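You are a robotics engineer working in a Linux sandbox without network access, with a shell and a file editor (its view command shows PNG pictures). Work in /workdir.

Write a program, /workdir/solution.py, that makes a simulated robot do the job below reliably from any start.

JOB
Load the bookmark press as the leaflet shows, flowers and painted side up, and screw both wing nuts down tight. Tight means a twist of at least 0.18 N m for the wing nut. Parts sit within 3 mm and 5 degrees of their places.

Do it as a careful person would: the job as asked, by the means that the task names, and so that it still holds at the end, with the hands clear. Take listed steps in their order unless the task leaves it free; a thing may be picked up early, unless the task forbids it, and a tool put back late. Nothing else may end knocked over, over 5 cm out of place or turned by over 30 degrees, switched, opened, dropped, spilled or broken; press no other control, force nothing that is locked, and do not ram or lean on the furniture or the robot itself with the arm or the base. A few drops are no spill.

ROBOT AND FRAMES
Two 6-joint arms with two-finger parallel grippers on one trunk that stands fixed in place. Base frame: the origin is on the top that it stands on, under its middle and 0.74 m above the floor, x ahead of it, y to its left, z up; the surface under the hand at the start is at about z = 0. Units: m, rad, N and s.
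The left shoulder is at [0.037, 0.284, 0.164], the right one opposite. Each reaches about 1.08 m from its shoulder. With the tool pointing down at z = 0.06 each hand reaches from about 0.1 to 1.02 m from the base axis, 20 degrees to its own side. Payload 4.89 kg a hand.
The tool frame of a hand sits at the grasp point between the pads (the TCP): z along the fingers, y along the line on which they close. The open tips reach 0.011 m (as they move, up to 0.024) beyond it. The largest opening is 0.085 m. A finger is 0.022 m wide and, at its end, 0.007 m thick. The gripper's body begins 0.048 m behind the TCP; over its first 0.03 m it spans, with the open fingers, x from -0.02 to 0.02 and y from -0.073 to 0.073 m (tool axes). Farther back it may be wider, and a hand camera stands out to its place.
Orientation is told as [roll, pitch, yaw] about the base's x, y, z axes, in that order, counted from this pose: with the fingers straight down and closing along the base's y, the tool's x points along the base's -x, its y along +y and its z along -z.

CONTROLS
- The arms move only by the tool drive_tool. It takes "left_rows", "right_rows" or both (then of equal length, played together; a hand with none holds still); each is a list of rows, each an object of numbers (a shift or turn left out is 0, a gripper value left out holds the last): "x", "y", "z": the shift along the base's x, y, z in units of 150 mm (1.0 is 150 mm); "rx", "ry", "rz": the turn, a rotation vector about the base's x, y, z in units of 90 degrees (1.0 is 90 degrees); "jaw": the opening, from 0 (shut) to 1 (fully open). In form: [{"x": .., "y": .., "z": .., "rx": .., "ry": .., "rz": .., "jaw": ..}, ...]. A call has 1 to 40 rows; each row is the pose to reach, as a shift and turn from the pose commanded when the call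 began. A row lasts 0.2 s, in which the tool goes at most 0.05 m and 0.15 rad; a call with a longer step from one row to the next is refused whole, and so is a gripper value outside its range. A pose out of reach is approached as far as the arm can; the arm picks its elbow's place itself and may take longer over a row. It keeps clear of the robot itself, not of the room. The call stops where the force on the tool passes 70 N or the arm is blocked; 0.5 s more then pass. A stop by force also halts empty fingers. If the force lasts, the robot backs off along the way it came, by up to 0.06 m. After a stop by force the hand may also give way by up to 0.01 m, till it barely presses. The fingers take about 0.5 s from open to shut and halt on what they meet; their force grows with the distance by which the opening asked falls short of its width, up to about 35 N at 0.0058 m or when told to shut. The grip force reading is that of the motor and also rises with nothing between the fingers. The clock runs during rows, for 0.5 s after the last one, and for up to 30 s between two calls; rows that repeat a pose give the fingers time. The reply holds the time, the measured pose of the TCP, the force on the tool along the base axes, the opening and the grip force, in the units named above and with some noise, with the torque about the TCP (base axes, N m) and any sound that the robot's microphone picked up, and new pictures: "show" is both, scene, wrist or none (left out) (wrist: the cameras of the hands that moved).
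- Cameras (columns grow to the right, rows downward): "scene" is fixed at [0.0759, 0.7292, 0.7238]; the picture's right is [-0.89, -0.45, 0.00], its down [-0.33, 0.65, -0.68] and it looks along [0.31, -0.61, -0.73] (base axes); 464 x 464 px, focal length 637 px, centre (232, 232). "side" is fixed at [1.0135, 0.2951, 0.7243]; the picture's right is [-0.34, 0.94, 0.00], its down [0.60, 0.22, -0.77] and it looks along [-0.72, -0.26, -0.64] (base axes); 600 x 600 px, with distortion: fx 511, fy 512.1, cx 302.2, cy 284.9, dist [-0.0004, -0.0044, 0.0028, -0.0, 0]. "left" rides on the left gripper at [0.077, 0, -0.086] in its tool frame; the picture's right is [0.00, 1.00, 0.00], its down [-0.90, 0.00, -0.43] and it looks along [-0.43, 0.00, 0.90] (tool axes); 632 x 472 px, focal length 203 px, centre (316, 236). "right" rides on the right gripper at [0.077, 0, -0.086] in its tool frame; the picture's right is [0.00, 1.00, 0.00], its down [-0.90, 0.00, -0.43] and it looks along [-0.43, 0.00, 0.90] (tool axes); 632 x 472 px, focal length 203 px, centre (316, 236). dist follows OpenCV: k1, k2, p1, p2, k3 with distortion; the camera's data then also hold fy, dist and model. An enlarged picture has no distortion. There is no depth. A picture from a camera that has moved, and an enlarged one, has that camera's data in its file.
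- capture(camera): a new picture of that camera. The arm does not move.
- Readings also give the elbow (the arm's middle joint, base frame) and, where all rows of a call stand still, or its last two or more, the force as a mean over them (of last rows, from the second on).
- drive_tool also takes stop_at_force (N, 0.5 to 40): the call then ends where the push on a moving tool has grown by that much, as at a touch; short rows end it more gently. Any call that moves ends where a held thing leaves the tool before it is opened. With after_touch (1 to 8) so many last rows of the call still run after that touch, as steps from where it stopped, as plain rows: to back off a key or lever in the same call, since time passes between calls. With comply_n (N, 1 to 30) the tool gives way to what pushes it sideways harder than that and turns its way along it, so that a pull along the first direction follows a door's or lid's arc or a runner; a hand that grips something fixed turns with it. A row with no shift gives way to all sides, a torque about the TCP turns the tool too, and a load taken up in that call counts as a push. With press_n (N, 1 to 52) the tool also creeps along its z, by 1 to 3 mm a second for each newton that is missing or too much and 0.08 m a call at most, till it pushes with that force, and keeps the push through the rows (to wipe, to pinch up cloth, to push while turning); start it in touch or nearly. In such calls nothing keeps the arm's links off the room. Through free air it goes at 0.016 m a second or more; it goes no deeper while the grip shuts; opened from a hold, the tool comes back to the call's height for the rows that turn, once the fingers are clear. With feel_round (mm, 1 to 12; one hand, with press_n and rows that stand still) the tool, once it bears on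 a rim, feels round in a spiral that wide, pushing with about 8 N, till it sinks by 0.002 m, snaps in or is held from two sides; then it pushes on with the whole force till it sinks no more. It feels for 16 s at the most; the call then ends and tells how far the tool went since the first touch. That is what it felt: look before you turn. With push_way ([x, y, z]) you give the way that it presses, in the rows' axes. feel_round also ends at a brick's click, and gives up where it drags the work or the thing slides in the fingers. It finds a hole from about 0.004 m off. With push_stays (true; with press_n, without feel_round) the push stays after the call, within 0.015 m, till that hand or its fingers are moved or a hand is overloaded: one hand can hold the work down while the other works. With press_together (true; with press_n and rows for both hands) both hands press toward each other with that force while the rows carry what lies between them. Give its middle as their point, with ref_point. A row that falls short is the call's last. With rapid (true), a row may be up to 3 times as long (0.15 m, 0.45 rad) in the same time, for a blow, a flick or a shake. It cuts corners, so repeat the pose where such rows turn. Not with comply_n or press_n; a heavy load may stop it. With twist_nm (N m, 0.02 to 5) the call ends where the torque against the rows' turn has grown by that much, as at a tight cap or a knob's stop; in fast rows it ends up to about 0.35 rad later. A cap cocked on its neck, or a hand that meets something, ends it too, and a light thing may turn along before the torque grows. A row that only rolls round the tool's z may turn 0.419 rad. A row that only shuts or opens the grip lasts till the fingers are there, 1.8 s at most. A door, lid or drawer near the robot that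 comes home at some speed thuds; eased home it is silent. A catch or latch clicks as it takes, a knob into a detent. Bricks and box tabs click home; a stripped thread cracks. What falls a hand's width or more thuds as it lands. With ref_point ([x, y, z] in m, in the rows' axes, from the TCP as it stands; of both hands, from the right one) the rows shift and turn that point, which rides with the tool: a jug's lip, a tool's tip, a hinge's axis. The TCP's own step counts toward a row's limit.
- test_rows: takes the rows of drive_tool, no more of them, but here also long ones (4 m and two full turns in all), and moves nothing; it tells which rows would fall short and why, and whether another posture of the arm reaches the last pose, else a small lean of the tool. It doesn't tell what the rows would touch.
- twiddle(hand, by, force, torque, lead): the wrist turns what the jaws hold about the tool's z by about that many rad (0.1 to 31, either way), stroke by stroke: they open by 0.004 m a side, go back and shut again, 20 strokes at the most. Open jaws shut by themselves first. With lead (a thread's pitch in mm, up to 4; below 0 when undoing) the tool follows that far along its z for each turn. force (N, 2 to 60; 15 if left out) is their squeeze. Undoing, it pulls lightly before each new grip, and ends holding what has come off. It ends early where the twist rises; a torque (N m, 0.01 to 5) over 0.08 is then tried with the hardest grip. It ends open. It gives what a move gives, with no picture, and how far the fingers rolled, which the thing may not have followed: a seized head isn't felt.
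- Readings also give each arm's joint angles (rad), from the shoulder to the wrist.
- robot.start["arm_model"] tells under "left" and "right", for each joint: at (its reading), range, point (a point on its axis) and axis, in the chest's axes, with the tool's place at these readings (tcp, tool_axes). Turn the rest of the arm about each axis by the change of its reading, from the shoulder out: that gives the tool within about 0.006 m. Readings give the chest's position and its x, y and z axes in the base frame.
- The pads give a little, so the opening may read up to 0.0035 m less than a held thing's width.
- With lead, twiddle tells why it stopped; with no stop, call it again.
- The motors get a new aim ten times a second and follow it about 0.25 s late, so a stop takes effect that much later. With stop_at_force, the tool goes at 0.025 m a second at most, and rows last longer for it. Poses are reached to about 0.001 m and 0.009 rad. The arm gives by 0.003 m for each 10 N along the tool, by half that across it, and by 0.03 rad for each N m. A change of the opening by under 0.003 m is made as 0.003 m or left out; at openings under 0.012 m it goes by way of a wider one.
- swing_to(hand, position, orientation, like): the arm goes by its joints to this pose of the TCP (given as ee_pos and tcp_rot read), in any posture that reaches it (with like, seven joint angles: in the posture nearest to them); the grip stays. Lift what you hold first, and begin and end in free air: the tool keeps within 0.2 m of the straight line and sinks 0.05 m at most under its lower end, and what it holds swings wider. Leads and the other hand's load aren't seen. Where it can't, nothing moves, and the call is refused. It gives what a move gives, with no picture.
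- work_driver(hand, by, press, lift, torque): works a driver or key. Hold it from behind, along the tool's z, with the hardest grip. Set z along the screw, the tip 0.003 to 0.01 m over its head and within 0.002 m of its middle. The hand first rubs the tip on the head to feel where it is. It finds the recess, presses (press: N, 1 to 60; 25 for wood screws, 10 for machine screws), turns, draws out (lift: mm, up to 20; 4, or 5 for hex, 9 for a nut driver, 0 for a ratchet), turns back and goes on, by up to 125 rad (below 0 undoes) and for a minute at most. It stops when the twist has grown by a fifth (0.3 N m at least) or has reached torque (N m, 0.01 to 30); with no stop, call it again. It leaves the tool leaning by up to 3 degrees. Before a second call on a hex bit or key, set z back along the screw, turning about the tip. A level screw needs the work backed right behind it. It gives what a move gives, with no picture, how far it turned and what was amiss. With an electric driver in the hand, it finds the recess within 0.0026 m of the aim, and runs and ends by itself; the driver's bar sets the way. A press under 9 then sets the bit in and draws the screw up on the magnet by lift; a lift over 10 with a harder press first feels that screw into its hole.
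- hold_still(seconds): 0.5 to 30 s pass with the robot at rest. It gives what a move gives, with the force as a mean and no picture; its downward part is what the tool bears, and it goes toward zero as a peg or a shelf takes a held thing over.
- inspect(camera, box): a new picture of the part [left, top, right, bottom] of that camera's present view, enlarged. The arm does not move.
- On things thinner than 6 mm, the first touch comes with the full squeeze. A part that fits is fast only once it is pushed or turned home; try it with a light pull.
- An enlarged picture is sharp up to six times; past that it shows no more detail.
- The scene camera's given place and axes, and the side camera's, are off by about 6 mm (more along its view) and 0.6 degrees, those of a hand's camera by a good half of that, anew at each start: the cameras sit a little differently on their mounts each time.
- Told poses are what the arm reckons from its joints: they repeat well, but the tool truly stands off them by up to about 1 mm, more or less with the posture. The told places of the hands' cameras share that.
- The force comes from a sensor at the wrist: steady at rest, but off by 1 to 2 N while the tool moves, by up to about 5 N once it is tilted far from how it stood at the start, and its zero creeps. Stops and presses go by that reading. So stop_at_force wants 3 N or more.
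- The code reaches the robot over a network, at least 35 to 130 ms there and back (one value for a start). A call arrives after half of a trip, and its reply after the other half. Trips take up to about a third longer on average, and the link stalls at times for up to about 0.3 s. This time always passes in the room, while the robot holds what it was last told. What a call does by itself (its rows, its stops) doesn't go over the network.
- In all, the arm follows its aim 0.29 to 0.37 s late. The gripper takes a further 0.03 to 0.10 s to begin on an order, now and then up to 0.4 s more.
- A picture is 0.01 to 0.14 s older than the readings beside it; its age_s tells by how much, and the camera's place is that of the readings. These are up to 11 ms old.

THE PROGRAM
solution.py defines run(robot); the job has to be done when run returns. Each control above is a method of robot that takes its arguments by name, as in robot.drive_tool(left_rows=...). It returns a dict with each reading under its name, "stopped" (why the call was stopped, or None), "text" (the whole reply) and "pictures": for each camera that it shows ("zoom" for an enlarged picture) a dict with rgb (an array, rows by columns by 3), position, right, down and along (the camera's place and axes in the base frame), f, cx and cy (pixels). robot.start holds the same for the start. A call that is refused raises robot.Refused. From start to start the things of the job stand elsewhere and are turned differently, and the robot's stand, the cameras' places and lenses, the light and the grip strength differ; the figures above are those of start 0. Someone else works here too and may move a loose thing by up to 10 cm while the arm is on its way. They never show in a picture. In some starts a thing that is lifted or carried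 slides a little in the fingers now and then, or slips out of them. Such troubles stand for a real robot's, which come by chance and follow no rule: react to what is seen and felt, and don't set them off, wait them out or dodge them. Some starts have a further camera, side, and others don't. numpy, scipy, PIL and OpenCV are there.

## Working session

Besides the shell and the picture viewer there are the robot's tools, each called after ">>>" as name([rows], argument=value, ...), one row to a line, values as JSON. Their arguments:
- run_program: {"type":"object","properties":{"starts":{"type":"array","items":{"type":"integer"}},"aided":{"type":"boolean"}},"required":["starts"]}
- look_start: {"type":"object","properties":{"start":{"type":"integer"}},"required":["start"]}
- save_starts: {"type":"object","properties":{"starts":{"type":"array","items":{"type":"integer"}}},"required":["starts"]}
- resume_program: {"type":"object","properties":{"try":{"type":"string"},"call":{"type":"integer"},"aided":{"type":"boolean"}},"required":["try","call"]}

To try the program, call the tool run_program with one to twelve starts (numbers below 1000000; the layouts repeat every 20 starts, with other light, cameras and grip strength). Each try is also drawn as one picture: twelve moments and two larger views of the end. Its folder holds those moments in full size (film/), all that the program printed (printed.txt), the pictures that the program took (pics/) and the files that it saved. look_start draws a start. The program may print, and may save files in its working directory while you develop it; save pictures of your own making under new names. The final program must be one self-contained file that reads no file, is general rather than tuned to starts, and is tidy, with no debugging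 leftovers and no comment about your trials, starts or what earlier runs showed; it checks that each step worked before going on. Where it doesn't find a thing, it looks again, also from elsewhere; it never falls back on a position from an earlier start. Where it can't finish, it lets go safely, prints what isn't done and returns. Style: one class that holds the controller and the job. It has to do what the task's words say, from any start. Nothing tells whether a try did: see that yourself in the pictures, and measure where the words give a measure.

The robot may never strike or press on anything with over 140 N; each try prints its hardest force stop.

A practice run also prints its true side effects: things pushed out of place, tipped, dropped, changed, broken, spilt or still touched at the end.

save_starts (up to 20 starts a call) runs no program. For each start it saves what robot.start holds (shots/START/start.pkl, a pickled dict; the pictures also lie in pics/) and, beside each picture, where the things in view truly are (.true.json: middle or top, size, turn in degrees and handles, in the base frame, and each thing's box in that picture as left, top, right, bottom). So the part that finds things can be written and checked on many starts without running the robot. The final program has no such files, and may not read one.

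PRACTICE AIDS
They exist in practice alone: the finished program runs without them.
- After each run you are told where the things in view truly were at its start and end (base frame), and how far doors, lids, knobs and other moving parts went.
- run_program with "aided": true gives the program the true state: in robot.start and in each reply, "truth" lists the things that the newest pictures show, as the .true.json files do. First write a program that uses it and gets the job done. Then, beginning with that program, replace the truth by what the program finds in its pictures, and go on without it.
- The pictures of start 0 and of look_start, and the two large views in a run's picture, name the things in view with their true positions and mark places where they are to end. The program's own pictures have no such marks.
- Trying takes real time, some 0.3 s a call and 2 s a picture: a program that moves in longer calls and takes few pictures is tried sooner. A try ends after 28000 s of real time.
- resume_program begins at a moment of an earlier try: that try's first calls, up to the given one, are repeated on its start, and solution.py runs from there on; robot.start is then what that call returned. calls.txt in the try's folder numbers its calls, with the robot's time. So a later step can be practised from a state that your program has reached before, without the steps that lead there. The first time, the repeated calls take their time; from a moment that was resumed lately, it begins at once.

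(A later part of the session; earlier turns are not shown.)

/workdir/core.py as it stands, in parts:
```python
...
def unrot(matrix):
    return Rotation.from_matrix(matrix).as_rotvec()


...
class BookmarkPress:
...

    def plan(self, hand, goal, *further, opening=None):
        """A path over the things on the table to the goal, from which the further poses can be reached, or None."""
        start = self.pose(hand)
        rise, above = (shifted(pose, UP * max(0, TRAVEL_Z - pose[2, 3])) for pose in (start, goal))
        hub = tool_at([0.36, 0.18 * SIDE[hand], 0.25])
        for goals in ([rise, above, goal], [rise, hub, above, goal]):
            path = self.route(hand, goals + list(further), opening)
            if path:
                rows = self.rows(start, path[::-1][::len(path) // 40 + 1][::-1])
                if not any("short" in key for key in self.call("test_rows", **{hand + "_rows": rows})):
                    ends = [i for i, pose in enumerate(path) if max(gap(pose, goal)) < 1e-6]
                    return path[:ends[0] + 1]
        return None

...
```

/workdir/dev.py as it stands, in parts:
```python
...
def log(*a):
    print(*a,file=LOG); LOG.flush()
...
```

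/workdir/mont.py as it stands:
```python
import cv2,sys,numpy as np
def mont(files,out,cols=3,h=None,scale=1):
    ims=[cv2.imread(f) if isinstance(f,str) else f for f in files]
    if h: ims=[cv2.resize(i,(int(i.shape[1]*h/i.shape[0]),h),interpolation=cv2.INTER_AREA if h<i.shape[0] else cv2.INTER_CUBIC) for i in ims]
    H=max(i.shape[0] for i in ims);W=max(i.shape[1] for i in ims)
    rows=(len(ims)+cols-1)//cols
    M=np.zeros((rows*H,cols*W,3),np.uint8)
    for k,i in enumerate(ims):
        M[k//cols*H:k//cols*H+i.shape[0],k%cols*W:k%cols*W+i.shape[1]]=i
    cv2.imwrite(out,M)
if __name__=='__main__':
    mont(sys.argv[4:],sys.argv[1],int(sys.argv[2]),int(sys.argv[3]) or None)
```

```bash
cd /workdir; sed -n 800,1170p core.py; cat dev.py
```

```text
            raise RuntimeError(f"the {kind} is not seen in the hand")
        zooms = [self.magnify(view, apply(sheet, [end * BOLT_X, 0, 0]), 0.07) for end in (-1, 1)]
        sheet = fit([view] + zooms, shape, sheet, freedom, 0.001)[0]
        view["solids"] = view["solids"] + solids_at(shape, sheet)
        return inv(tool) @ sheet

    def bolt_in_hole(self, hand, sheet):
        """Whether the bolt under the camera shows its steel in the held sheet's hole."""
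        view = self.look(hand)
        zoom = self.magnify(view, apply(sheet, [-BOLT_X, 0, 0]), 0.02)
        tints = self.tints(zoom, np.c_[circle(0.0015), np.zeros(16)] + self.bolt(-1))
        return len(tints) > 0 and norm(np.median(tints, 0) - TINT["steel"]) < 0.15

    def slip_on(self, hand, kind, held):
        """Bring the held sheet's holes down over both bolts and let go."""
        def crosswise():
            yaw = heading(self.press) - np.copysign(np.pi / 2, heading(self.press))
            return tool_at(apply(level(*self.press[:2, 3], TRAVEL_Z, yaw), [0.03, 0, 0]), yaw)

        for _ in range(4):
            view, held = self.hover_over_press(hand, crosswise, lambda view: self.see_held_sheet(view, kind, held))
            rear, front = self.see_bolt(view, -1), self.see_bolt(view, 1)
            if rear is None or front is None or abs(norm(front - rear) - 2 * BOLT_X) > 0.003:
                continue
            self.press = level(*(rear + front)[:2] / 2, 0, np.arctan2(*(front - rear)[1::-1]))
            above = shifted(self.press, UP * (BOLT_TOP + 0.004 + THICKNESS[kind]))
            self.travel(hand, shifted(above, 0.015 * UP) @ inv(held))
            held = self.see_held_sheet(self.look(hand), kind, held)
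            self.settle(hand, above @ inv(held))
            if not self.bolt_in_hole(hand, above):
                continue
            tips = apply(above @ inv(held), finger_corners(SHEET_WIDTH))[:, 2].min()
            drop = min(tips, BOLT_TOP + 0.004) - self.stack_top() - 0.0015
            self.lower(hand, shifted(above, -0.012 * UP) @ inv(held), 0.012, force=4)
            if self.pose(hand)[2, 3] < (above @ inv(held))[2, 3] - 0.0095:
                self.lower(hand, shifted(above, -drop * UP) @ inv(held), 0.002, force=6)
                if self.bolt_in_hole(hand, self.pose(hand) @ held):
                    del self.taken_at[hand]
                    self.grip(hand, 0.07)
                    return
        raise RuntimeError(f"the {kind} did not go onto the bolts")

    def check_layer(self, hand, kind):
        """See that the sheet lies flat on the stack with both bolts through it; push it down if it hangs."""
        top = self.stack_top() + THICKNESS[kind]
        for _ in range(3):
            self.travel(hand, tool_at(apply(self.press, [0.04, 0, 0.14]), heading(self.press)))
            view = self.look(hand)
            found = [pose for lift in (0, 0.008, 0.016, 0.024)
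                     for pose in self.find_slabs(view, kind, [shifted(self.press, UP * (top + lift))], 0.008)]
            if not found:
                break
            ends = apply(found[0], [[-0.05, 0, 0], [0.05, 0, 0]])
            if ends[:, 2].max() < top + 0.002:
                self.stack.append(kind)
                return
            self.grip(hand, 0.03)
            push = tool_at(ends[ends[:, 2].argmax()] + UP * finger_reach(0.03), heading(self.press))
            self.travel(hand, shifted(push, 0.01 * UP))
            self.lower(hand, shifted(push, UP * (top - ends[:, 2].max() - 0.001)), force=6)
            self.rise(hand, TRAVEL_Z)
            self.grip(hand, 0.07)
        raise RuntimeError(f"the {kind} does not lie flat on the stack")

    def lay(self, kind):
        sheet = self.find_sheet(kind)
        self.loose.insert(0, (kind, sheet))
        hand, held = self.take_sheet(kind, sheet)
        self.slip_on(hand, kind, held)
        del self.loose[0]
        self.check_layer(hand, kind)

    # ------------------------------------------------------------ the nuts

    def steel_spots(self, views):
        """Places of small grey things on the table, the likeliest first."""
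        cell, grey, count = 0.003, 0, 1e-3
        for view in views:
            image, valid, points = top_view(view, np.array([0.35, self.middle, 0.012]), 0.6, cell)
            valid &= norm(points[..., :2] - view["camera"][:2, 3], axis=2) < 0.38
            steel = np.exp(-0.5 * (norm(chroma(image) - self.wood[view["hand"]] - TINT["steel"], axis=2) / 0.1) ** 2)
            grey, count = grey + valid * steel, count + valid
        grey = (grey / count).astype(np.float32)
        spots = cv2.GaussianBlur(grey, (0, 0), 2) - 1.5 * cv2.GaussianBlur(grey, (0, 0), 8)
        local = apply(inv(self.leaflet), points)
        open_table = (points[..., 0] > 0.05) & (local[..., 0] < np.where(np.abs(local[..., 1]) < 0.22, 0, 0.19))
        peaks = (spots == cv2.dilate(spots, np.ones((13, 13)))) & (spots > 0.06) & open_table
        off_press = np.any(np.abs(apply(inv(self.press), points[peaks]))[:, :2] > (0.125, 0.05), 1)
        return points[peaks][np.argsort(-spots[peaks] * np.where(off_press, 1, 0.1))][:6]

    def best_nut(self, views, starts, freedom):
        return max((fit(views, self.nut, start, freedom, 0.0015) for start in starts),
                   key=lambda result: result[1], default=(None, 0))

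    def examine(self, place):
        """The pose of a loose nut near this place, from two enlarged pictures; None if there is none."""
        hand = self.choose(self.hands_for(place)[0])
        self.grip(hand, 0.085)
        y = np.clip(place[1], -0.4, 0.4)
        x = np.clip(place[0], np.interp(abs(y), (0.15, 0.3), (0.29, 0.35)), self.leaflet[0, 3] - 0.06)
        attitudes = [(0, 0)] + list(itertools.product((30, 55, 72, 90, 110, 130), (0, -19, 19, -40, 40)))
        guesses = [frame(place, rot(UP * yaw * DEG) @ rot([slope * DEG, 0, 0]) @ rot(UP * roll * DEG))
                   for slope, roll in attitudes for yaw in range(0, 360 if slope else 180, 12)]
        zooms, sightings = [], []
        for yaw in (-60, 60):
            self.travel(hand, tool_at([x, y, 0.17], yaw * DEG))
            zooms.append(self.magnify(self.look(hand), place, 0.08))
            matches = itertools.islice(search(zooms[-1], self.nut, guesses, 0.02, 0.0007), 16)
            fits = [fit(zooms[-1:], self.nut, match, (0.005,) * 3 + (0.2,) * 3, 0.0015) for match in matches]
            sightings.append([pose for pose, _ in sorted(fits, key=lambda result: -result[1])[:4]])
        starts, eyes = [], [zoom["camera"][:3, 3] for zoom in zooms]
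        for pair in itertools.product(*sightings):
            rays = np.column_stack([pose[:3, 3] - eye for pose, eye in zip(pair, eyes)])
            lengths = np.linalg.lstsq(rays * [1, -1], eyes[1] - eyes[0], rcond=None)[0]
            starts += [frame((sum(eyes) + rays @ lengths) / 2, pose[:3, :3]) for pose in pair]
        nut, support = self.best_nut(zooms, starts, (0.005,) * 3 + (0.2,) * 3)
        on_bolt = nut is not None and any(norm(nut[:3, 3] - self.bolt(end)) < 0.015 for end in self.nuts)
        return nut if support > 0.36 and not on_bolt else None

    def find_nut(self):
        nut = None if self.last_nut is None else self.examine(self.last_nut)
        for hand in SIDE if nut is None else ():
            views = self.survey(hand, OVERVIEW)
            self.see_press(views[0])
            nut = next((nut for nut in map(self.examine, self.steel_spots(views)) if nut is not None), None)
            if nut is not None:
                break
        self.last_nut = None if nut is None else nut[:3, 3]
        if nut is None:
            raise RuntimeError("no loose wing nut was found")
        return nut

    def pinch_pose(self, nut, yaw, pitch):
        """The tool's pose for a pinch across the wing tips."""
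        wing_tips = apply(nut, [[-NUT_SPAN / 2, 0, 0.006], [NUT_SPAN / 2, 0, 0.006]])
        slope = np.arcsin(nut[2, 0]) * np.sign(np.sin(heading(nut) - yaw))
        tool = tool_at([0, 0, 0], yaw, pitch, slope - np.clip(slope, -20 * DEG, 20 * DEG))
        pad = [-0.006 * np.sign(pitch), 0, finger_reach(NUT_SPAN) - 0.005]
        tool = shifted(tool, wing_tips.mean(0) - apply(tool, pad))
        floor = apply(nut, self.nut["edges"][:, 0])[:, 2].min()
        lowest = max(floor + 0.0006, wing_tips[:, 2].min() - 0.007)
        return shifted(tool, UP * (lowest - apply(tool, finger_corners(NUT_SPAN))[:, 2].min()))

    @staticmethod
    def ways_to_set_down(held):
        """(cost, yaw, pitch), best first: leave the nut standing, or else lying with its wings toward the robot."""
        ways = []
        for yaw, pitch in itertools.product((0, -90, 90), range(-20, 71, 10)):
            nut = tool_at([0, 0, 0], yaw * DEG, pitch * DEG) @ held
            slope = tilt(nut) / DEG
            cost = slope if slope < 27 else 130 + abs(slope - 90) + 30 * nut[0, 2]
            ways.append((cost + abs(pitch) / 10 + abs(yaw) / 3, yaw * DEG, pitch * DEG))
        return sorted(ways)

    def take_nut(self, nut):
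        """Pinch a nut and lift it. Returns the hand and the nut's pose in the tool's frame."""
        def cost(way):
            held = inv(self.pinch_pose(nut, heading(nut) + way[0] + way[1], way[2])) @ nut
            effort = -100 if held[2, 2] < -0.98 else self.ways_to_set_down(held)[0][0]
            return effort + (8 * abs(way[1]) + 1.2 * abs(way[2])) / DEG + np.sin(heading(nut)) * -np.sign(way[0])

        ways = sorted(itertools.product((-np.pi / 2, np.pi / 2), np.array([0, -8, 8]) * DEG,
                                        np.array([0, -20, 20, 35, 50]) * DEG), key=cost)
        for hand, (side, skew, pitch) in itertools.product(self.hands_for(nut[:3, 3]), ways):
            self.choose(hand)
            pinch = self.pinch_pose(nut, heading(nut) + side + skew, pitch)
            path = self.plan(hand, shifted(pinch, 0.04 * UP), pinch, opening=0.044)
            if path:
                break
        else:
            raise RuntimeError("the wing nut is out of reach")
        self.grip(hand, 0.044)
        self.follow(hand, path)
        zoom = self.magnify(self.look(hand), nut[:3, 3], 0.05)
        starts = [nut, *itertools.islice(search(zoom, self.nut, [nut], 0.005, 0.0005), 2)]
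        nut, support = self.best_nut([zoom], starts, (0.0007,) * 3 + (0.03,) * 3)
        if support < 0.33:
            raise RuntimeError("the wing nut is no longer where it was")
        pinch = self.pinch_pose(nut, heading(nut) + side + skew, pitch)
        self.settle(hand, shifted(pinch, 0.02 * UP))
        if self.lower(hand, pinch):
            self.move(hand, shifted(self.pose(hand), 0.0015 * UP))
        held = inv(self.pose(hand)) @ nut
        self.grip(hand, 0.02)
        self.check_grip(hand, NUT_SPAN)
        self.taken_at[hand] = self.pose(hand)
        self.rise(hand, TRAVEL_Z)
        self.check_grip(hand, NUT_SPAN)
        held[1, 3] = 0
        return hand, held

    def set_down(self, hand, held):
        """Put the held nut on the hand's rest board, standing if the hand can lean far enough."""
        points = np.r_[apply(held, self.nut["edges"][:, 0]), finger_corners(NUT_SPAN)]
        for (_, yaw, pitch), spot in itertools.product(self.ways_to_set_down(held), self.stages[hand]):
            tool = tool_at([0, 0, 0], yaw, pitch)
            tool = shifted(tool, [*(spot - apply(tool, held[:3, 3]))[:2], BOARD_TOP - apply(tool, points)[:, 2].min()])
            path = self.plan(hand, shifted(tool, 0.025 * UP), tool)
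            if path:
                break
        else:
            raise RuntimeError("there is no room to set the wing nut down")
        self.follow(hand, path)
        self.check_grip(hand, NUT_SPAN)
        self.lower(hand, shifted(tool, -0.012 * UP), 0.017)
        self.last_nut = apply(self.pose(hand), held[:3, 3])
        del self.taken_at[hand]
        self.grip(hand, 0.046)
        self.rise(hand, TRAVEL_Z)

    def see_held_nut(self, view, held):
        """The held nut's pose in the tool's frame, measured anew."""
        self.check_grip(view["hand"], NUT_SPAN)
        tool = self.pose(view["hand"])
        zoom = self.magnify(view, apply(tool, held[:3, 3]), 0.04)
        guesses = [tool @ frame(held[:3, 3], rot([0, pitch * DEG, 0]) @ held[:3, :3]) for pitch in range(-20, 21, 10)]
        starts = [tool @ held, *itertools.islice(search(zoom, self.nut, guesses, 0.008, 0.0004), 4)]
        nut, support = self.best_nut([zoom], starts, (0.003, 0.003, 0.001, 0.1, 0.02, 0.05))
        if support < 0.3:
            raise RuntimeError("the wing nut is not seen in the hand")
        return inv(tool) @ nut

    def stroke_start(self, hand, end):
        """A yaw from which this hand can turn half a turn and a little more over the bolt, or None."""
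        place = self.bolt(end) + 0.023 * UP
        for yaw in np.array([95, 60, 130, 25, 160, -10]) * DEG:
            sweep = [tool_at(place, yaw - turn) for turn in (0, 1.7, 3.4)]
            if self.plan(hand, tool_at([*place[:2], TRAVEL_Z], yaw), *sweep, opening=0.042):
                return yaw
        return None

    def start_thread(self, hand, held):
        """Set the upright nut on a free bolt and give it its first half turn."""
        for end in sorted({-1, 1} - set(self.nuts), key=lambda end: -self.bolt(end)[1] * SIDE[hand]):
            yaw = self.stroke_start(hand, end)
            if yaw is not None:
                break
        else:
            raise RuntimeError("the free bolt is out of reach")
        for _ in range(4):
            view, held = self.hover_over_press(hand, lambda: tool_at([*self.bolt(end)[:2], TRAVEL_Z + 0.01], yaw),
                                               lambda view: self.see_held_nut(view, held))
            if held[2, 2] > -np.cos(5 * DEG):
                return self.set_down(hand, held)
            top = self.see_bolt(view, end)
            if top is None:
                continue
            tool = tool_at([0, 0, 0], yaw)
            tool = shifted(tool, top - apply(tool @ held, [0, 0, -NUT_HEIGHT / 2]))
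            self.settle(hand, shifted(tool, 0.004 * UP))
            touched = self.lower(hand, shifted(tool, -0.007 * UP), 0.011)
            if touched and self.pose(hand)[2, 3] < tool[2, 3] - 0.0015:
                self.check_grip(hand, NUT_SPAN)
                del self.taken_at[hand]
                self.turn(hand, -np.pi, 0.2, press_n=3, twist_nm=0.12)
                self.grip(hand, 0.042)
                self.last_nut, self.nuts[end] = None, hand
                return None
        raise RuntimeError("the wing nut did not go onto the bolt")

    def see_nut_on_bolt(self, hand, end):
        """The pose of the nut on this bolt, from above it; None if there is none."""
        self.choose(hand)
        self.grip(hand, 0.07)
        yaw = self.stroke_start(hand, end)
        if yaw is None:
            raise RuntimeError("the wing nut on the bolt is out of reach")
        view, _ = self.hover_over_press(hand, lambda: tool_at([*self.bolt(end)[:2], 0.15], yaw), lambda view: None)
        place = self.bolt(end) + 0.003 * UP
        zooms = [self.magnify(view, place, 0.055)]
        self.move(hand, tool_at([*place[:2], 0.15], yaw - np.pi / 2))
        zooms.append(self.magnify(self.look(hand), place, 0.055))
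        starts = [level(*place + UP * z, turn * DEG) for z in (-0.003, 0, 0.003) for turn in range(0, 180, 10)]
        nut, support = self.best_nut(zooms, starts, (0.002, 0.002, 0.003, 0.03, 0.03, 0.2))
        return (nut if support > 0.3 else None), yaw

    def screw_down(self, hand, nut, top_yaw):
        """Grip the wings by their faces, run the nut down stroke by stroke and tighten it."""
        def twist():
            return self.now[hand + "_moment"][2] - unloaded

        end_yaw = top_yaw - np.pi - 0.2
        yaw = top_yaw - (top_yaw - heading(nut)) % np.pi
        place = nut[:3, 3] + UP * (0.0018 + finger_reach(0.003))
        self.grip(hand, 0.042)
        self.travel(hand, tool_at(place + 0.02 * UP, yaw))
        self.settle(hand, tool_at(place + 0.012 * UP, yaw))
        if self.lower(hand, tool_at(place, yaw)):
            raise RuntimeError("the fingers met something above the wing nut")
        unloaded, slack = self.now[hand + "_moment"][2], 3
        if nut[2, 3] - NUT_HEIGHT / 2 < self.stack_top() + 0.0008:
            slack = 0
        self.grip(hand, 0)
        for _ in range(90):
            if not 0.0015 < self.opening(hand) < 0.007:
                raise RuntimeError("the fingers do not hold the wings")
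            yaw += wrap(lean_and_yaw(self.pose(hand))[1] - yaw)
            if yaw - end_yaw < 0.15:
                self.grip(hand, 0.042)
                self.turn(hand, np.pi, 0.4)
                yaw += np.pi
                self.grip(hand, 0)
            elif slack >= 3:
                angle = yaw - end_yaw - 0.05
                near = self.pose(hand)[2, 3] - place[2] + nut[2, 3] - NUT_HEIGHT / 2 < self.stack_top() + 0.002
                if self.turn(hand, -angle, 0.12 if near else 0.3, angle / (2 * np.pi) * THREAD_PITCH, twist_nm=0.09):
                    slack = 0
                else:
                    yaw -= angle
            else:
                self.turn(hand, -0.1, 0.1, press_n=HOLD_DOWN)
                if twist() >= TWIST:
                    self.grip(hand, 0.042)
                    return
                slack = slack + 1 if twist() < 0.08 else 0
        raise RuntimeError("the wing nut does not come tight")

    def tighten(self, end):
        """Screw the nut on this bolt tight, and see that it sits on the board."""
        hand = self.nuts[end]
        self.tight.discard(end)
        for turned in (False, True):
            nut, yaw = self.see_nut_on_bolt(hand, end)
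            if nut is None:
                del self.nuts[end]
                raise RuntimeError("the wing nut is not on its bolt")
            if not turned:
                self.screw_down(hand, nut, yaw)
        if nut[2, 3] - NUT_HEIGHT / 2 > self.stack_top() + 0.002:
            raise RuntimeError("the wing nut has stopped above the board")
        self.tight.add(end)

    def fasten(self):
        """Bring one more nut onto a bolt, standing it up first if need be, and screw it tight."""
        for _ in range(6):
            for end in set(self.nuts) - self.tight:
                return self.tighten(end)
            hand, held = self.take_nut(self.find_nut())
            if held[2, 2] < -np.cos(5 * DEG):
                self.start_thread(hand, held)
            else:
                self.set_down(hand, held)
        raise RuntimeError("the wing nut could not be stood up")

    # ------------------------------------------------------------ the job

    def run(self):
        try:
            for hand in SIDE:
                self.rise(hand, 0.34)
            self.persist(3, self.take_stock)
            for kind in ORDER:
                self.persist(6, self.lay, kind)
            while len(self.tight) < 2:
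                self.persist(8, self.fasten)
            self.persist(3, self.tighten, next(iter(self.nuts)))
        except RuntimeError as trouble:
            print(f"Stopped: {trouble}.")
        try:
            for hand in SIDE:
                self.let_go(hand)
                self.park(hand)
        except RuntimeError as trouble:
            print(f"The hands are not parked: {trouble}.")
        left = [f"lay the {kind}" for kind in ORDER[len(self.stack) - 1:]]
        left += ["screw a wing nut tight"] * (2 - len(self.tight))
        print("Not done: " + ", ".join(left) + "." if left else "The press is loaded and both wing nuts are tight.")


def run(robot):
    BookmarkPress(robot).run()


# ======== development wrapper (not part of the final program)
import pickle, time, traceback, os, sys
_fit=fit
LOG=open('log.txt','w')
def log(*a):
    print(*a,file=LOG); LOG.flush()
def brief(x):
    if isinstance(x,np.ndarray):
        if x.shape==(4,4):
            if x[2,2]<-0.1 or True:
                return f"[{x[0,3]*1000:.1f} {x[1,3]*1000:.1f} {x[2,3]*1000:.1f} h{heading(x)/DEG:.1f} t{tilt(x)/DEG:.1f}]"
        return np.array2string(x,precision=4,suppress_small=True,threshold=20).replace('\n','')
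    if isinstance(x,dict): return '<view>' if 'image' in x else '<dict>'
    if isinstance(x,(list,tuple)): return '('+' '.join(brief(y) for y in x[:6])+')'
    if isinstance(x,(float,np.floating)): return f'{x:.4g}'
    if callable(x): return '<f>'
    return str(x)
class Dev(BookmarkPress):
    depth=0; ncall=0; nimg=0; npic=0; fits=[]
    def call(self,control,**k):
        r=super().call(control,**k)
        if control!='test_rows':
            notes=[l for l in r['text'].split('\n') if l and not l.startswith(('left_','right_','chest','clock')) and 'joints allow' not in l] if 'left_ee_pos' in r else []
            h='left' if 'left_rows' in k else 'right'
            if control=='drive_tool' and (r['stopped'] or notes or len(k)>1): log('  '*self.depth,'.',r['clock'],{a:b for a,b in k.items() if 'rows' not in a},r['stopped'],r[h+'_ee_pos'],r[h+'_tcp_rot'][2],'F',r[h+'_ft_force'],'Mz',r[h+'_moment'][2],'w',r[h+'_grip_width'],notes)
        for t in r.get('truth') or []:
            if any(w in t['name'] for w in ('nut','press b','card','blotter')) and 'rest' not in t['name'] and r.get('pictures') and control=='capture':
                key=(t['name'],tuple(t['centre']),t['yaw'],t['tilt'])
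                if key not in self.seen and t['centre'][2]<0.075: self.seen.add(key); log('  '*self.depth,'  TRUTH',*key)
        return r
    seen=set()
    def save(self,name,items):
        for views,shape,pose,sup in items:
            for v in views[-2:]:
                im=np.clip(v['image'][...,::-1],0,255).astype(np.uint8).copy()
                X,_=outline(shape,pose,v['camera'][:3,3])
                for u in project(v,X[in_sight(v,X)]): cv2.circle(im,tuple(np.round(u*4).astype(int)),3,(0,255,0),-1,cv2.LINE_AA,2)
                cv2.putText(im,f'{name} {sup:.2f} t{self.now["clock"]:.0f}',(5,22),0,0.7,(0,0,255),2)
                cv2.imwrite(f'o{self.nimg:03d}_{name}.jpg',im); self.nimg+=1
def fit(views,shape,guess,freedom,reach=0.003):
    r=_fit(views,shape,guess,freedom,reach); Dev.fits.append((views,shape,r[0],r[1])); return r
def traced(name,pic):
    f=getattr(BookmarkPress,name)
    def g(self,*a,**k):
        quiet=name in('find_slabs','best_nut','see_bolt','see_press','bolt_in_hole','see_held_sheet','see_held_nut','steel_spots','stroke_start')
        if not quiet: log('  '*self.depth,self.now['clock'],name,*map(brief,a))
        self.depth+=1; n=len(Dev.fits)
        try: r=f(self,*a,**k)
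        except RuntimeError as e:
            self.depth-=1
            if not getattr(e,'told',0):
                e.told=1; log('  '*self.depth,'!!!',self.now['clock'],name,e); TROUBLE.append(f"{self.now['clock']:.0f} {name}: {e}")
                F=Dev.fits[n:]
                if F and pic: self.save('X'+name,[max(F,key=lambda x:x[3])])
            raise
        self.depth-=1
        F=Dev.fits[n:]
        sup=sorted((round(float(x[3]),2) for x in F),reverse=True)[:4]
        if r is not None or quiet: log('  '*self.depth,'->',name,a[1] if name=='find_slabs' else '',brief(r),sup if pic else '',brief(self.press) if name=='see_press' else '')
        if F and pic and (r is not None and len(r) if name=='find_slabs' else True): self.save(name,[F[-1] if name=='see_held_sheet' else max(F,key=lambda x:x[3])])
        if self.depth<=1: del Dev.fits[:]
        return r
    setattr(Dev,name,g)
TROUBLE=[]
for n in 'take_stock lay find_sheet take_sheet slip_on check_layer fasten find_nut examine take_nut set_down start_thread see_nut_on_bolt screw_down tighten see_press bolt_in_hole steel_spots stroke_start'.split(): traced(n,False)
for n in 'find_slabs best_nut see_bolt see_held_sheet see_held_nut'.split(): traced(n,True)
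def run(robot):
    d=Dev(robot); t=time.process_time()
    try: d.run()
    except Exception: log(traceback.format_exc()); print(traceback.format_exc()[-600:])
    log('mount',{h:(m[:3,3]*1000).round(1).tolist() for h,m in d.mount.items()},'leaflet',brief(d.leaflet),'cpu',time.process_time()-t)
    print('; '.join(TROUBLE)[:500])
```

```bash
cd /workdir; python3 - <<'E'
import re
s=open('core.py').read()
old=s[s.index("    @staticmethod\n    def rows("):s.index("    def plan(")]
new='''    @staticmethod
    def rows(start, path):
        rows, last = [], np.zeros(3)
        for pose in path:
            turn = unrot(pose[:3, :3] @ start[:3, :3].T)
            last = turn if norm(turn - last) < np.pi else turn * (1 - 2 * np.pi / norm(turn))
            move = np.r_[(pose[:3, 3] - start[:3, 3]) / 0.15, last / (np.pi / 2)]
            rows.append(dict(zip(("x", "y", "z", "rx", "ry", "rz"), move.tolist())))
        return rows

'''
s=s.replace(old,new)
open('core.py','w').write(s)
d=open('dev.py').read()
d=d.replace("        if control!='test_rows':\n","        if control=='test_rows' and any('short' in x for x in r): log('  '*self.depth,'TEST',r['text'][:300].replace('\\n',' | '))\n        if control!='test_rows':\n")
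open('dev.py','w').write(d)
E
cat core.py dev.py > solution.py
```

```text
(no output)
```

>>> run_program(starts=[0], aided=true)

```text
start 0: the program ran to its end; ended at 512 s after 562 calls; force stops 0; side effects: none; picture: runs/020_start0/film.png
truly, at the start (base frame, m): bookmark press base middle [0.322, 0.044, 0.031], turned 18.0 degrees; corrugated card middle [0.337, 0.252, 0.021], turned -7.0 degrees; pansy blotter middle [0.345, -0.341, 0.022], turned -2.0 degrees; corrugated card middle [0.349, -0.257, 0.021], turned -2.0 degrees; daisy blotter middle [0.358, 0.419, 0.022], turned -7.0 degrees; corrugated card middle [0.348, 0.335, 0.021], turned -7.0 degrees; painted press board middle [0.352, -0.173, 0.025], turned -2.0 degrees; wing nut middle [0.48, 0.139, 0.007], turned -33.0 degrees; wing nut middle [0.472, -0.039, 0.007], turned -117.0 degrees; bookmark press leaflet middle [0.614, 0.014, 0.133], turned -91.0 degrees; blotter rest board middle [0.316, -0.256, 0.01], turned -92.0 degrees; card rest board middle [0.315, 0.34, 0.01], turned -97.0 degrees; brush washer plug middle [0.824, 0.2, 0.06], turned 90.0 degrees; bud vase middle [0.85, 0.0, 0.067], turned 0.0 degrees; lantern base middle [0.632, -0.36, -0.163], turned -90.0 degrees; paint tube middle [0.94, -0.07, 0.064], turned 80.0 degrees
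truly, at the end (base frame, m): bookmark press base middle [0.322, 0.044, 0.031], turned 18.0 degrees; corrugated card middle [0.337, 0.252, 0.021], turned -7.0 degrees; pansy blotter middle [0.345, -0.341, 0.022], turned -2.0 degrees; corrugated card middle [0.349, -0.257, 0.021], turned -2.0 degrees; daisy blotter middle [0.358, 0.419, 0.022], turned -7.0 degrees; corrugated card middle [0.32, 0.021, 0.022], turned -36.0 degrees; painted press board middle [0.352, -0.173, 0.025], turned -2.0 degrees; wing nut middle [0.48, 0.139, 0.007], turned -33.0 degrees; wing nut middle [0.472, -0.039, 0.007], turned -117.0 degrees; card rest board middle [0.315, 0.34, 0.01], turned -97.0 degrees
Stopped: the card did not go onto the bolts.
Not done: lay the card, lay the pansy blotter, lay the card, lay the daisy blotter, lay the card, lay the painted board, screw a wing nut tight, screw a wing nut tight.
144 slip_on: the card did not go onto the bolts; 222 slip_on: the card did not go onto the bolts; 263 slip_on: the left hand has no clear way; 341 slip_on: the card did not go onto the bolts; 419 slip_on: the card did not go onto the bolts; 496 slip_on: the card did not go onto the bolts
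```

```bash
cd /workdir; R=runs/020_start0; head -120 $R/log.txt | cut -c1-220; tail -1 $R/log.txt; ls $R | head -80 | tr '\n' ' '
```

```text
 2.6 take_stock
     TRUTH bookmark press base (0.322, 0.044, 0.031) 18.0 0
     TRUTH corrugated card (0.337, 0.252, 0.021) -7.0 0
     TRUTH pansy blotter (0.345, -0.341, 0.022) -2.0 0
     TRUTH corrugated card (0.349, -0.257, 0.021) -2.0 0
     TRUTH daisy blotter (0.358, 0.419, 0.022) -7.0 0
     TRUTH corrugated card (0.348, 0.335, 0.021) -7.0 0
     TRUTH painted press board (0.352, -0.173, 0.025) -2.0 0
     TRUTH wing nut (0.48, 0.139, 0.007) -33.0 90
     TRUTH wing nut (0.472, -0.039, 0.007) -117.0 90
   -> find_slabs card ([350.2 335.5 21.2 h-7.3 t0.3] [339.5 252.6 20.7 h-7.2 t0.3]) [0.75, 0.68, 0.47, 0.44] 
   -> find_slabs daisy blotter ([360.7 418.8 22.5 h-7.3 t0.3]) [0.8, 0.56, 0.53, 0.5] 
   -> find_slabs painted board () [] 
   -> find_slabs pansy blotter () [0.42, 0.36, 0.35, 0.34] 
   -> find_slabs card ([350.1 335.2 20.1 h-7.2 t0.0] [339.4 251.6 19.6 h-7.1 t0.1]) [0.79, 0.72, 0.39, 0.35] 
   -> find_slabs daisy blotter ([360.7 418.7 21.8 h-7.2 t0.3]) [0.78, 0.58, 0.52, 0.46] 
   -> find_slabs painted board () [] 
   -> find_slabs pansy blotter () [0.41, 0.37, 0.36, 0.34] 
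   -> find_slabs card ([350.2 335.6 21.0 h-7.3 t0.3]) [0.75] 
   -> find_slabs card ([339.5 252.6 20.4 h-7.3 t0.4]) [0.68, 0.35] 
   -> find_slabs daisy blotter ([360.6 418.9 22.3 h-7.4 t0.3]) [0.8, 0.57] 
   -> find_slabs card ([350.1 335.2 19.9 h-7.2 t0.0]) [0.79] 
   -> find_slabs card ([339.4 251.5 19.3 h-7.1 t0.3]) [0.73] 
   -> find_slabs daisy blotter ([360.7 418.7 21.6 h-7.3 t0.4]) [0.78] 
   -> find_slabs card ([345.7 338.7 19.5 h-7.2 t0.3]) [0.67, 0.47] 
   -> find_slabs card ([335.2 255.3 19.7 h-7.2 t0.6]) [0.7, 0.26] 
   -> find_slabs daisy blotter ([356.0 421.3 20.8 h-7.1 t0.2]) [0.7, 0.46] 
   -> find_slabs card ([346.1 331.8 20.1 h-7.2 t0.1]) [0.81, 0.51] 
   -> find_slabs card ([335.4 248.2 20.1 h-7.2 t0.1]) [0.7, 0.48] 
   -> find_slabs daisy blotter ([356.5 415.3 21.5 h-7.1 t0.2]) [0.78] 
   -> find_slabs card ([345.6 331.7 20.6 h-7.2 t0.1]) [0.8, 0.39] 
   -> find_slabs card ([335.0 248.3 20.5 h-7.3 t0.1]) [0.66, 0.32, 0.29] 
   -> find_slabs daisy blotter ([356.0 415.0 22.1 h-7.3 t0.6]) [0.64] 
   -> find_slabs card ([350.8 334.9 21.2 h-7.2 t0.3]) [0.71] 
   -> find_slabs card ([340.4 251.6 20.7 h-7.2 t0.4]) [0.74] 
   -> find_slabs daisy blotter ([361.4 418.4 22.3 h-7.2 t0.4]) [0.86, 0.61] 
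   -> find_slabs card ([345.9 338.8 20.0 h-7.2 t0.3]) [0.72, 0.51, 0.47] 
   -> find_slabs card ([335.5 255.7 20.0 h-7.1 t0.8]) [0.75, 0.52, 0.27, 0.24] 
   -> find_slabs daisy blotter ([356.1 422.5 20.5 h-7.3 t0.3]) [0.86, 0.65] 
   -> find_slabs card ([350.9 -253.5 20.2 h-2.6 t0.2]) [0.69, 0.5, 0.42, 0.4] 
   -> find_slabs daisy blotter () [] 
   -> find_slabs painted board ([354.7 -169.1 28.7 h-2.5 t0.3]) [0.84, 0.58, 0.56, 0.42] 
   -> find_slabs pansy blotter ([347.3 -336.5 22.3 h-2.6 t0.3]) [0.69, 0.46, 0.39, 0.36] 
   -> find_slabs card ([351.2 -252.8 20.1 h-2.7 t0.4] [545.1 -70.2 23.8 h89.3 t0.4]) [0.72, 0.49, 0.47, 0.46] 
   -> find_slabs daisy blotter () [] 
   -> find_slabs painted board ([355.0 -169.1 28.4 h-2.6 t0.1]) [0.85, 0.63, 0.58, 0.57] 
   -> find_slabs pansy blotter ([347.6 -337.1 22.4 h-2.6 t0.2]) [0.85, 0.6, 0.53, 0.51] 
   -> find_slabs card ([350.8 -253.6 19.8 h-2.4 t0.4]) [0.7] 
   -> find_slabs painted board ([354.7 -169.1 28.5 h-2.5 t0.3]) [0.84] 
   -> find_slabs pansy blotter ([347.3 -336.6 22.0 h-2.5 t0.4]) [0.7] 
   -> find_slabs card () [] 
   -> find_slabs card ([351.1 -252.7 19.6 h-2.8 t0.6]) [0.73] 
   -> find_slabs painted board ([355.0 -169.0 28.3 h-2.6 t0.0]) [0.85] 
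   -> find_slabs pansy blotter ([347.6 -337.1 22.3 h-2.6 t0.3]) [0.85] 
   -> find_slabs card () [] 
   -> find_slabs card ([350.4 -260.5 20.0 h-2.5 t0.3]) [0.73, 0.51] 
   -> find_slabs painted board ([354.0 -176.2 28.8 h-2.5 t0.2]) [0.88] 
   -> find_slabs pansy blotter ([346.5 -343.8 22.2 h-2.6 t0.5]) [0.71] 
   -> find_slabs card () [] 
   -> find_slabs card ([344.2 -254.3 19.2 h-2.6 t0.1]) [0.71] 
   -> find_slabs painted board ([347.9 -170.7 28.0 h-2.4 t0.2]) [0.85, 0.63] 
   -> find_slabs pansy blotter ([340.2 -338.8 22.1 h-2.5 t0.3]) [0.88, 0.57] 
   -> find_slabs card () [] 
   -> find_slabs card ([344.5 -254.9 20.3 h-2.5 t0.3]) [0.72] 
   -> find_slabs painted board ([348.1 -170.7 27.9 h-2.4 t0.2]) [0.85, 0.62] 
   -> find_slabs pansy blotter ([340.6 -339.0 21.8 h-2.5 t0.2]) [0.93, 0.57] 
   -> find_slabs card () [] 
   -> find_slabs card ([351.1 -253.2 20.6 h-2.6 t0.1]) [0.77, 0.25] 
   -> find_slabs painted board ([354.9 -169.2 28.6 h-2.5 t0.3]) [0.82] 
   -> find_slabs pansy blotter ([347.4 -337.0 21.8 h-2.5 t0.1]) [0.75] 
   -> find_slabs card () [] 
   -> find_slabs card ([350.3 -260.5 20.6 h-2.6 t0.2]) [0.71, 0.52] 
   -> find_slabs painted board ([354.0 -176.3 28.7 h-2.6 t0.1]) [0.87, 0.56] 
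   -> find_slabs pansy blotter ([346.6 -344.2 21.9 h-2.7 t0.3]) [0.78] 
   -> find_slabs card () [] 
   -> find_slabs base ([321.0 43.5 18.0 h18.3 t0.3]) [0.69, 0.28, 0.28, 0.27] 
 66.8 lay card
   66.8 find_sheet card
     -> find_slabs card ([346.8 335.3 22.6 h-7.1 t0.2] [336.5 251.7 22.9 h-7.1 t0.3]) [0.81, 0.67, 0.32, 0.32] 
   -> find_sheet  [346.8 335.3 22.6 h-7.1 t0.2]  
   78.6 take_sheet card [346.8 335.3 22.6 h-7.1 t0.2]
     -> find_slabs card ([346.9 335.1 22.5 h-7.2 t0.3]) [0.74] 
     . 89.2 {'stop_at_force': 3} None [0.3551, 0.3341, 0.0352] -0.129 F [0.1, -0.1, 0.1] Mz 0.01 w 0.0704 []
     -> find_slabs card ([347.0 335.1 23.2 h-7.2 t0.3]) [0.73] 
   -> take_sheet  (left [8.2 0.0 12.0 h179.8 t179.8])  
   92.2 slip_on left card [8.2 0.0 12.0 h179.8 t179.8]
     -> see_held_sheet  [7.5 -0.4 12.0 h179.9 t179.7] [0.78, 0.74] 
       -> find_slabs base ([321.7 44.2 19.3 h18.3 t0.6]) [0.73] 
     -> see_press  True  [321.7 44.2 0.0 h18.3 t0.0]
     -> see_bolt  [0.2471 0.02   0.063 ] [0.69, 0.69] 
     -> see_bolt  [0.3949 0.069  0.063 ] [0.7, 0.7] 
     -> see_held_sheet  [8.7 0.3 12.0 h180.0 t179.5] [0.73, 0.7] 
         TRUTH corrugated card (0.322, 0.044, 0.069) 19.0 0
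     -> bolt_in_hole  False  
     -> see_held_sheet  [7.8 -0.3 12.0 h179.9 t179.7] [0.78, 0.76] 
       -> find_slabs base ([321.5 44.4 19.4 h18.2 t0.3]) [0.66] 
     -> see_press  True  [321.5 44.4 0.0 h18.2 t0.0]
     -> see_bolt  [0.2472 0.0201 0.063 ] [0.68, 0.68] 
     -> see_bolt  [0.3949 0.0691 0.063 ] [0.7, 0.69] 
     -> see_held_sheet  [8.4 0.4 12.0 h180.0 t179.5] [0.74, 0.71] 
         TRUTH corrugated card (0.322, 0.044, 0.069) 18.0 0
     -> bolt_in_hole  False  
     -> see_held_sheet  [7.7 -0.4 12.1 h179.9 t179.8] [0.79, 0.76] 
       -> find_slabs base ([321.4 44.5 19.0 h18.2 t0.5]) [0.7] 
     -> see_press  True  [321.4 44.5 0.0 h18.2 t0.0]
     -> see_bolt  [0.2473 0.0202 0.063 ] [0.7, 0.7] 
     -> see_bolt  [0.3948 0.0692 0.063 ] [0.69, 0.69] 
     -> see_held_sheet  [8.5 0.2 12.1 h179.9 t179.4] [0.72, 0.69] 
         TRUTH corrugated card (0.321, 0.045, 0.069) 18.0 0
     -> bolt_in_hole  False  
     -> see_held_sheet  [7.9 -0.3 12.2 h179.8 t179.8] [0.79, 0.76] 
       -> find_slabs base ([321.5 44.4 19.1 h18.3 t0.7]) [0.68] 
     -> see_press  True  [321.5 44.4 0.0 h18.3 t0.0]
     -> see_bolt  [0.2472 0.0204 0.063 ] [0.69, 0.69] 
     -> see_bolt  [0.3947 0.0693 0.063 ] [0.69, 0.68] 
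     -> see_held_sheet  [8.5 0.5 11.8 h180.0 t179.5] [0.72, 0.7] 
         TRUTH corrugated card (0.322, 0.045, 0.069) 18.0 0
     -> bolt_in_hole  False  
   !!! 143.6 slip_on the card did not go onto the bolts
 . 151.0 {'stop_at_force': 3} stopped in row 16 (left hand): the force on the tool changed by as much as was asked; the commanded pose now lies on the row's line, as far along as the tool got [0.3554, 0.3334, 0.0355] -0.
mount {'left': [0.9, -3.4, -4.0], 'right': [-3.3, -1.7, -3.5]} leaflet [514.0 18.0 0.0 h0.0 t0.0] cpu 16.503466553
calls.txt film film.png log.txt o000_find_slabs.jpg o001_find_slabs.jpg o002_find_slabs.jpg o003_find_slabs.jpg o004_find_slabs.jpg o005_find_slabs.jpg o006_find_slabs.jpg o007_find_slabs.jpg o008_find_slabs.jpg o009_find_slabs.jpg o010_find_slabs.jpg o011_find_slabs.jpg o012_find_slabs.jpg o013_find_slabs.jpg o014_find_slabs.jpg o015_find_slabs.jpg o016_find_slabs.jpg o017_find_slabs.jpg o018_find_slabs.jpg o019_find_slabs.jpg o020_find_slabs.jpg o021_find_slabs.jpg o022_find_slabs.jpg o023_find_slabs.jpg o024_find_slabs.jpg o025_find_slabs.jpg o026_find_slabs.jpg o027_find_slabs.jpg o028_find_slabs.jpg o029_find_slabs.jpg o030_find_slabs.jpg o031_find_slabs.jpg o032_find_slabs.jpg o033_find_slabs.jpg o034_find_slabs.jpg o035_find_slabs.jpg o036_find_slabs.jpg o037_find_slabs.jpg o038_find_slabs.jpg o039_find_slabs.jpg o040_find_slabs.jpg o041_find_slabs.jpg o042_find_slabs.jpg o043_find_slabs.jpg o044_find_slabs.jpg o045_find_slabs.jpg o046_find_slabs.jpg o047_find_slabs.jpg o048_find_slabs.jpg o049_find_slabs.jpg o050_find_slabs.jpg o051_find_slabs.jpg o052_find_slabs.jpg o053_find_slabs.jpg o054_find_slabs.jpg o055_find_slabs.jpg o056_see_held_sheet.jpg o057_see_held_sheet.jpg o058_find_slabs.jpg o059_see_bolt.jpg o060_see_bolt.jpg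 o061_see_held_sheet.jpg o062_see_held_sheet.jpg o063_see_held_sheet.jpg o064_see_held_sheet.jpg o065_find_slabs.jpg o066_see_bolt.jpg o067_see_bolt.jpg o068_see_held_sheet.jpg o069_see_held_sheet.jpg o070_see_held_sheet.jpg o071_see_held_sheet.jpg o072_find_slabs.jpg o073_see_bolt.jpg o074_see_bolt.jpg o075_see_held_sheet.jpg 
```

```bash
cd /workdir; R=runs/020_start0; ls $R/pics | grep -v json | sed -n 15,32p | tr '\n' ' '; grep -n "TRUTH corrug\|!!!" $R/log.txt | cut -c1-140 | sed -n 7,40p
```

```text
049_right.png 052_right.png 056_right.png 059_right.png 067_left.png 072_left.png 079_left.png 085_left.png 086_zoom.png 087_zoom.png 088_zoom.png 089_zoom.png 092_left.png 093_zoom.png 094_zoom.png 100_left.png 101_zoom.png 105_left.png 117:         TRUTH corrugated card (0.322, 0.045, 0.069) 18.0 0
119:   !!! 143.6 slip_on the card did not go onto the bolts
123:       TRUTH corrugated card (0.348, 0.335, 0.021) -8.0 0
159:         TRUTH corrugated card (0.322, 0.045, 0.068) 18.0 0
161:   !!! 221.8 slip_on the card did not go onto the bolts
165:       TRUTH corrugated card (0.348, 0.334, 0.021) -8.0 0
180:         TRUTH corrugated card (0.321, 0.046, 0.069) 18.0 0
183:   !!! 262.7 slip_on the left hand has no clear way
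187:       TRUTH corrugated card (0.32, 0.021, 0.022) -36.0 0
202:         TRUTH corrugated card (0.323, 0.045, 0.07) 18.0 0
224:         TRUTH corrugated card (0.321, 0.044, 0.069) 18.0 0
226:   !!! 341.4 slip_on the card did not go onto the bolts
258:         TRUTH corrugated card (0.322, 0.044, 0.069) 18.0 1
267:   !!! 419.1 slip_on the card did not go onto the bolts
271:       TRUTH corrugated card (0.337, 0.252, 0.021) -8.0 0
293:         TRUTH corrugated card (0.321, 0.045, 0.069) 19.0 0
308:         TRUTH corrugated card (0.322, 0.045, 0.069) 19.0 0
310:   !!! 496.4 slip_on the card did not go onto the bolts
```

```bash
cd /workdir; R=runs/020_start0; python3 mont.py v/a.png 3 400 $R/pics/085_left.png $R/pics/100_left.png $R/pics/101_zoom.png $R/o059_see_bolt.jpg $R/o061_see_held_sheet.jpg $R/o062_see_held_sheet.jpg; sed -n 162,204p $R/log.txt | cut -c1-200
```

```text
 . 228.7 {'stop_at_force': 3} stopped in row 14 (left hand): the force on the tool changed by as much as was asked; the commanded pose now lies on the row's line, as far along as the tool got [0.3554,
 231.6 lay card
   231.6 find_sheet card
       TRUTH corrugated card (0.348, 0.334, 0.021) -8.0 0
     -> find_slabs card ([347.3 334.1 22.4 h-7.5 t0.2] [336.2 251.7 22.4 h-7.0 t0.4]) [0.79, 0.71, 0.49, 0.33] 
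   -> find_sheet  [347.3 334.1 22.4 h-7.5 t0.2]  
   234.3 take_sheet card [347.3 334.1 22.4 h-7.5 t0.2]
     -> find_slabs card ([347.1 334.1 22.8 h-7.5 t0.3]) [0.74] 
     . 245.0 {'stop_at_force': 3} None [0.3548, 0.3333, 0.0357] -0.131 F [-0.2, 0.2, 0.3] Mz 0.03 w 0.0708 []
     -> find_slabs card ([347.5 334.1 23.2 h-7.5 t0.2]) [0.75] 
   -> take_sheet  (left [7.4 0.0 12.5 h180.0 t179.8])  
   247.9 slip_on left card [7.4 0.0 12.5 h180.0 t179.8]
     -> see_held_sheet  [7.1 -0.4 15.5 h179.9 t179.3] [0.78, 0.64] 
       -> find_slabs base ([321.4 44.4 19.3 h18.2 t0.5]) [0.69] 
     -> see_press  True  [321.4 44.4 0.0 h18.2 t0.0]
     -> see_bolt  [0.2472 0.0201 0.063 ] [0.69, 0.69] 
     -> see_bolt  [0.3948 0.0691 0.063 ] [0.69, 0.69] 
     -> see_held_sheet  [7.6 -0.2 15.5 h179.9 t179.5] [0.74, 0.69] 
         TRUTH corrugated card (0.321, 0.046, 0.069) 18.0 0
     -> bolt_in_hole  False  
     . 262.7 {} stopped in row 9 (left hand): the held thing left the tool; the commanded pose is now the measured one [0.3296, 0.0277, 0.1202] -0.66 F [-0.3, 0.7, 0.2] Mz 0.02 w 0.0488 ['stopped in r
   !!! 262.7 slip_on the left hand has no clear way
 . 269.8 {'stop_at_force': 3} None [0.3556, 0.3333, 0.0351] -0.131 F [0.2, -0.1, 0.2] Mz 0.02 w 0.0488 []
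 272.6 lay card
   272.6 find_sheet card
       TRUTH corrugated card (0.32, 0.021, 0.022) -36.0 0
     -> find_slabs card ([336.1 251.6 22.5 h-7.0 t0.3]) [0.7, 0.33, 0.3, 0.3] 
   -> find_sheet  [336.1 251.6 22.5 h-7.0 t0.3]  
   275.5 take_sheet card [336.1 251.6 22.5 h-7.0 t0.3]
     -> find_slabs card ([336.4 252.0 22.8 h-7.2 t0.1]) [0.7] 
     . 286.4 {'stop_at_force': 3} None [0.3447, 0.251, 0.0348] -0.126 F [-0.3, 0.6, 0.3] Mz 0.0 w 0.07 []
     -> find_slabs card ([336.3 251.7 23.1 h-7.1 t0.2]) [0.73] 
   -> take_sheet  (left [8.3 0.0 11.8 h179.9 t179.7])  
   290.0 slip_on left card [8.3 0.0 11.8 h179.9 t179.7]
     -> see_held_sheet  [8.0 -0.4 11.7 h179.9 t179.8] [0.78, 0.73] 
       -> find_slabs base ([321.1 44.1 19.4 h18.4 t0.1]) [0.58] 
     -> see_press  True  [321.1 44.1 0.0 h18.4 t0.0]
     -> see_bolt  [0.2471 0.02   0.063 ] [0.68, 0.68] 
     -> see_bolt  [0.3948 0.069  0.063 ] [0.7, 0.7] 
     -> see_held_sheet  [8.7 0.2 12.2 h-180.0 t179.7] [0.67, 0.65] 
         TRUTH corrugated card (0.323, 0.045, 0.07) 18.0 0
     -> bolt_in_hole  False  
     -> see_held_sheet  [8.1 -0.6 11.7 h180.0 t179.8] [0.77, 0.74] 
```

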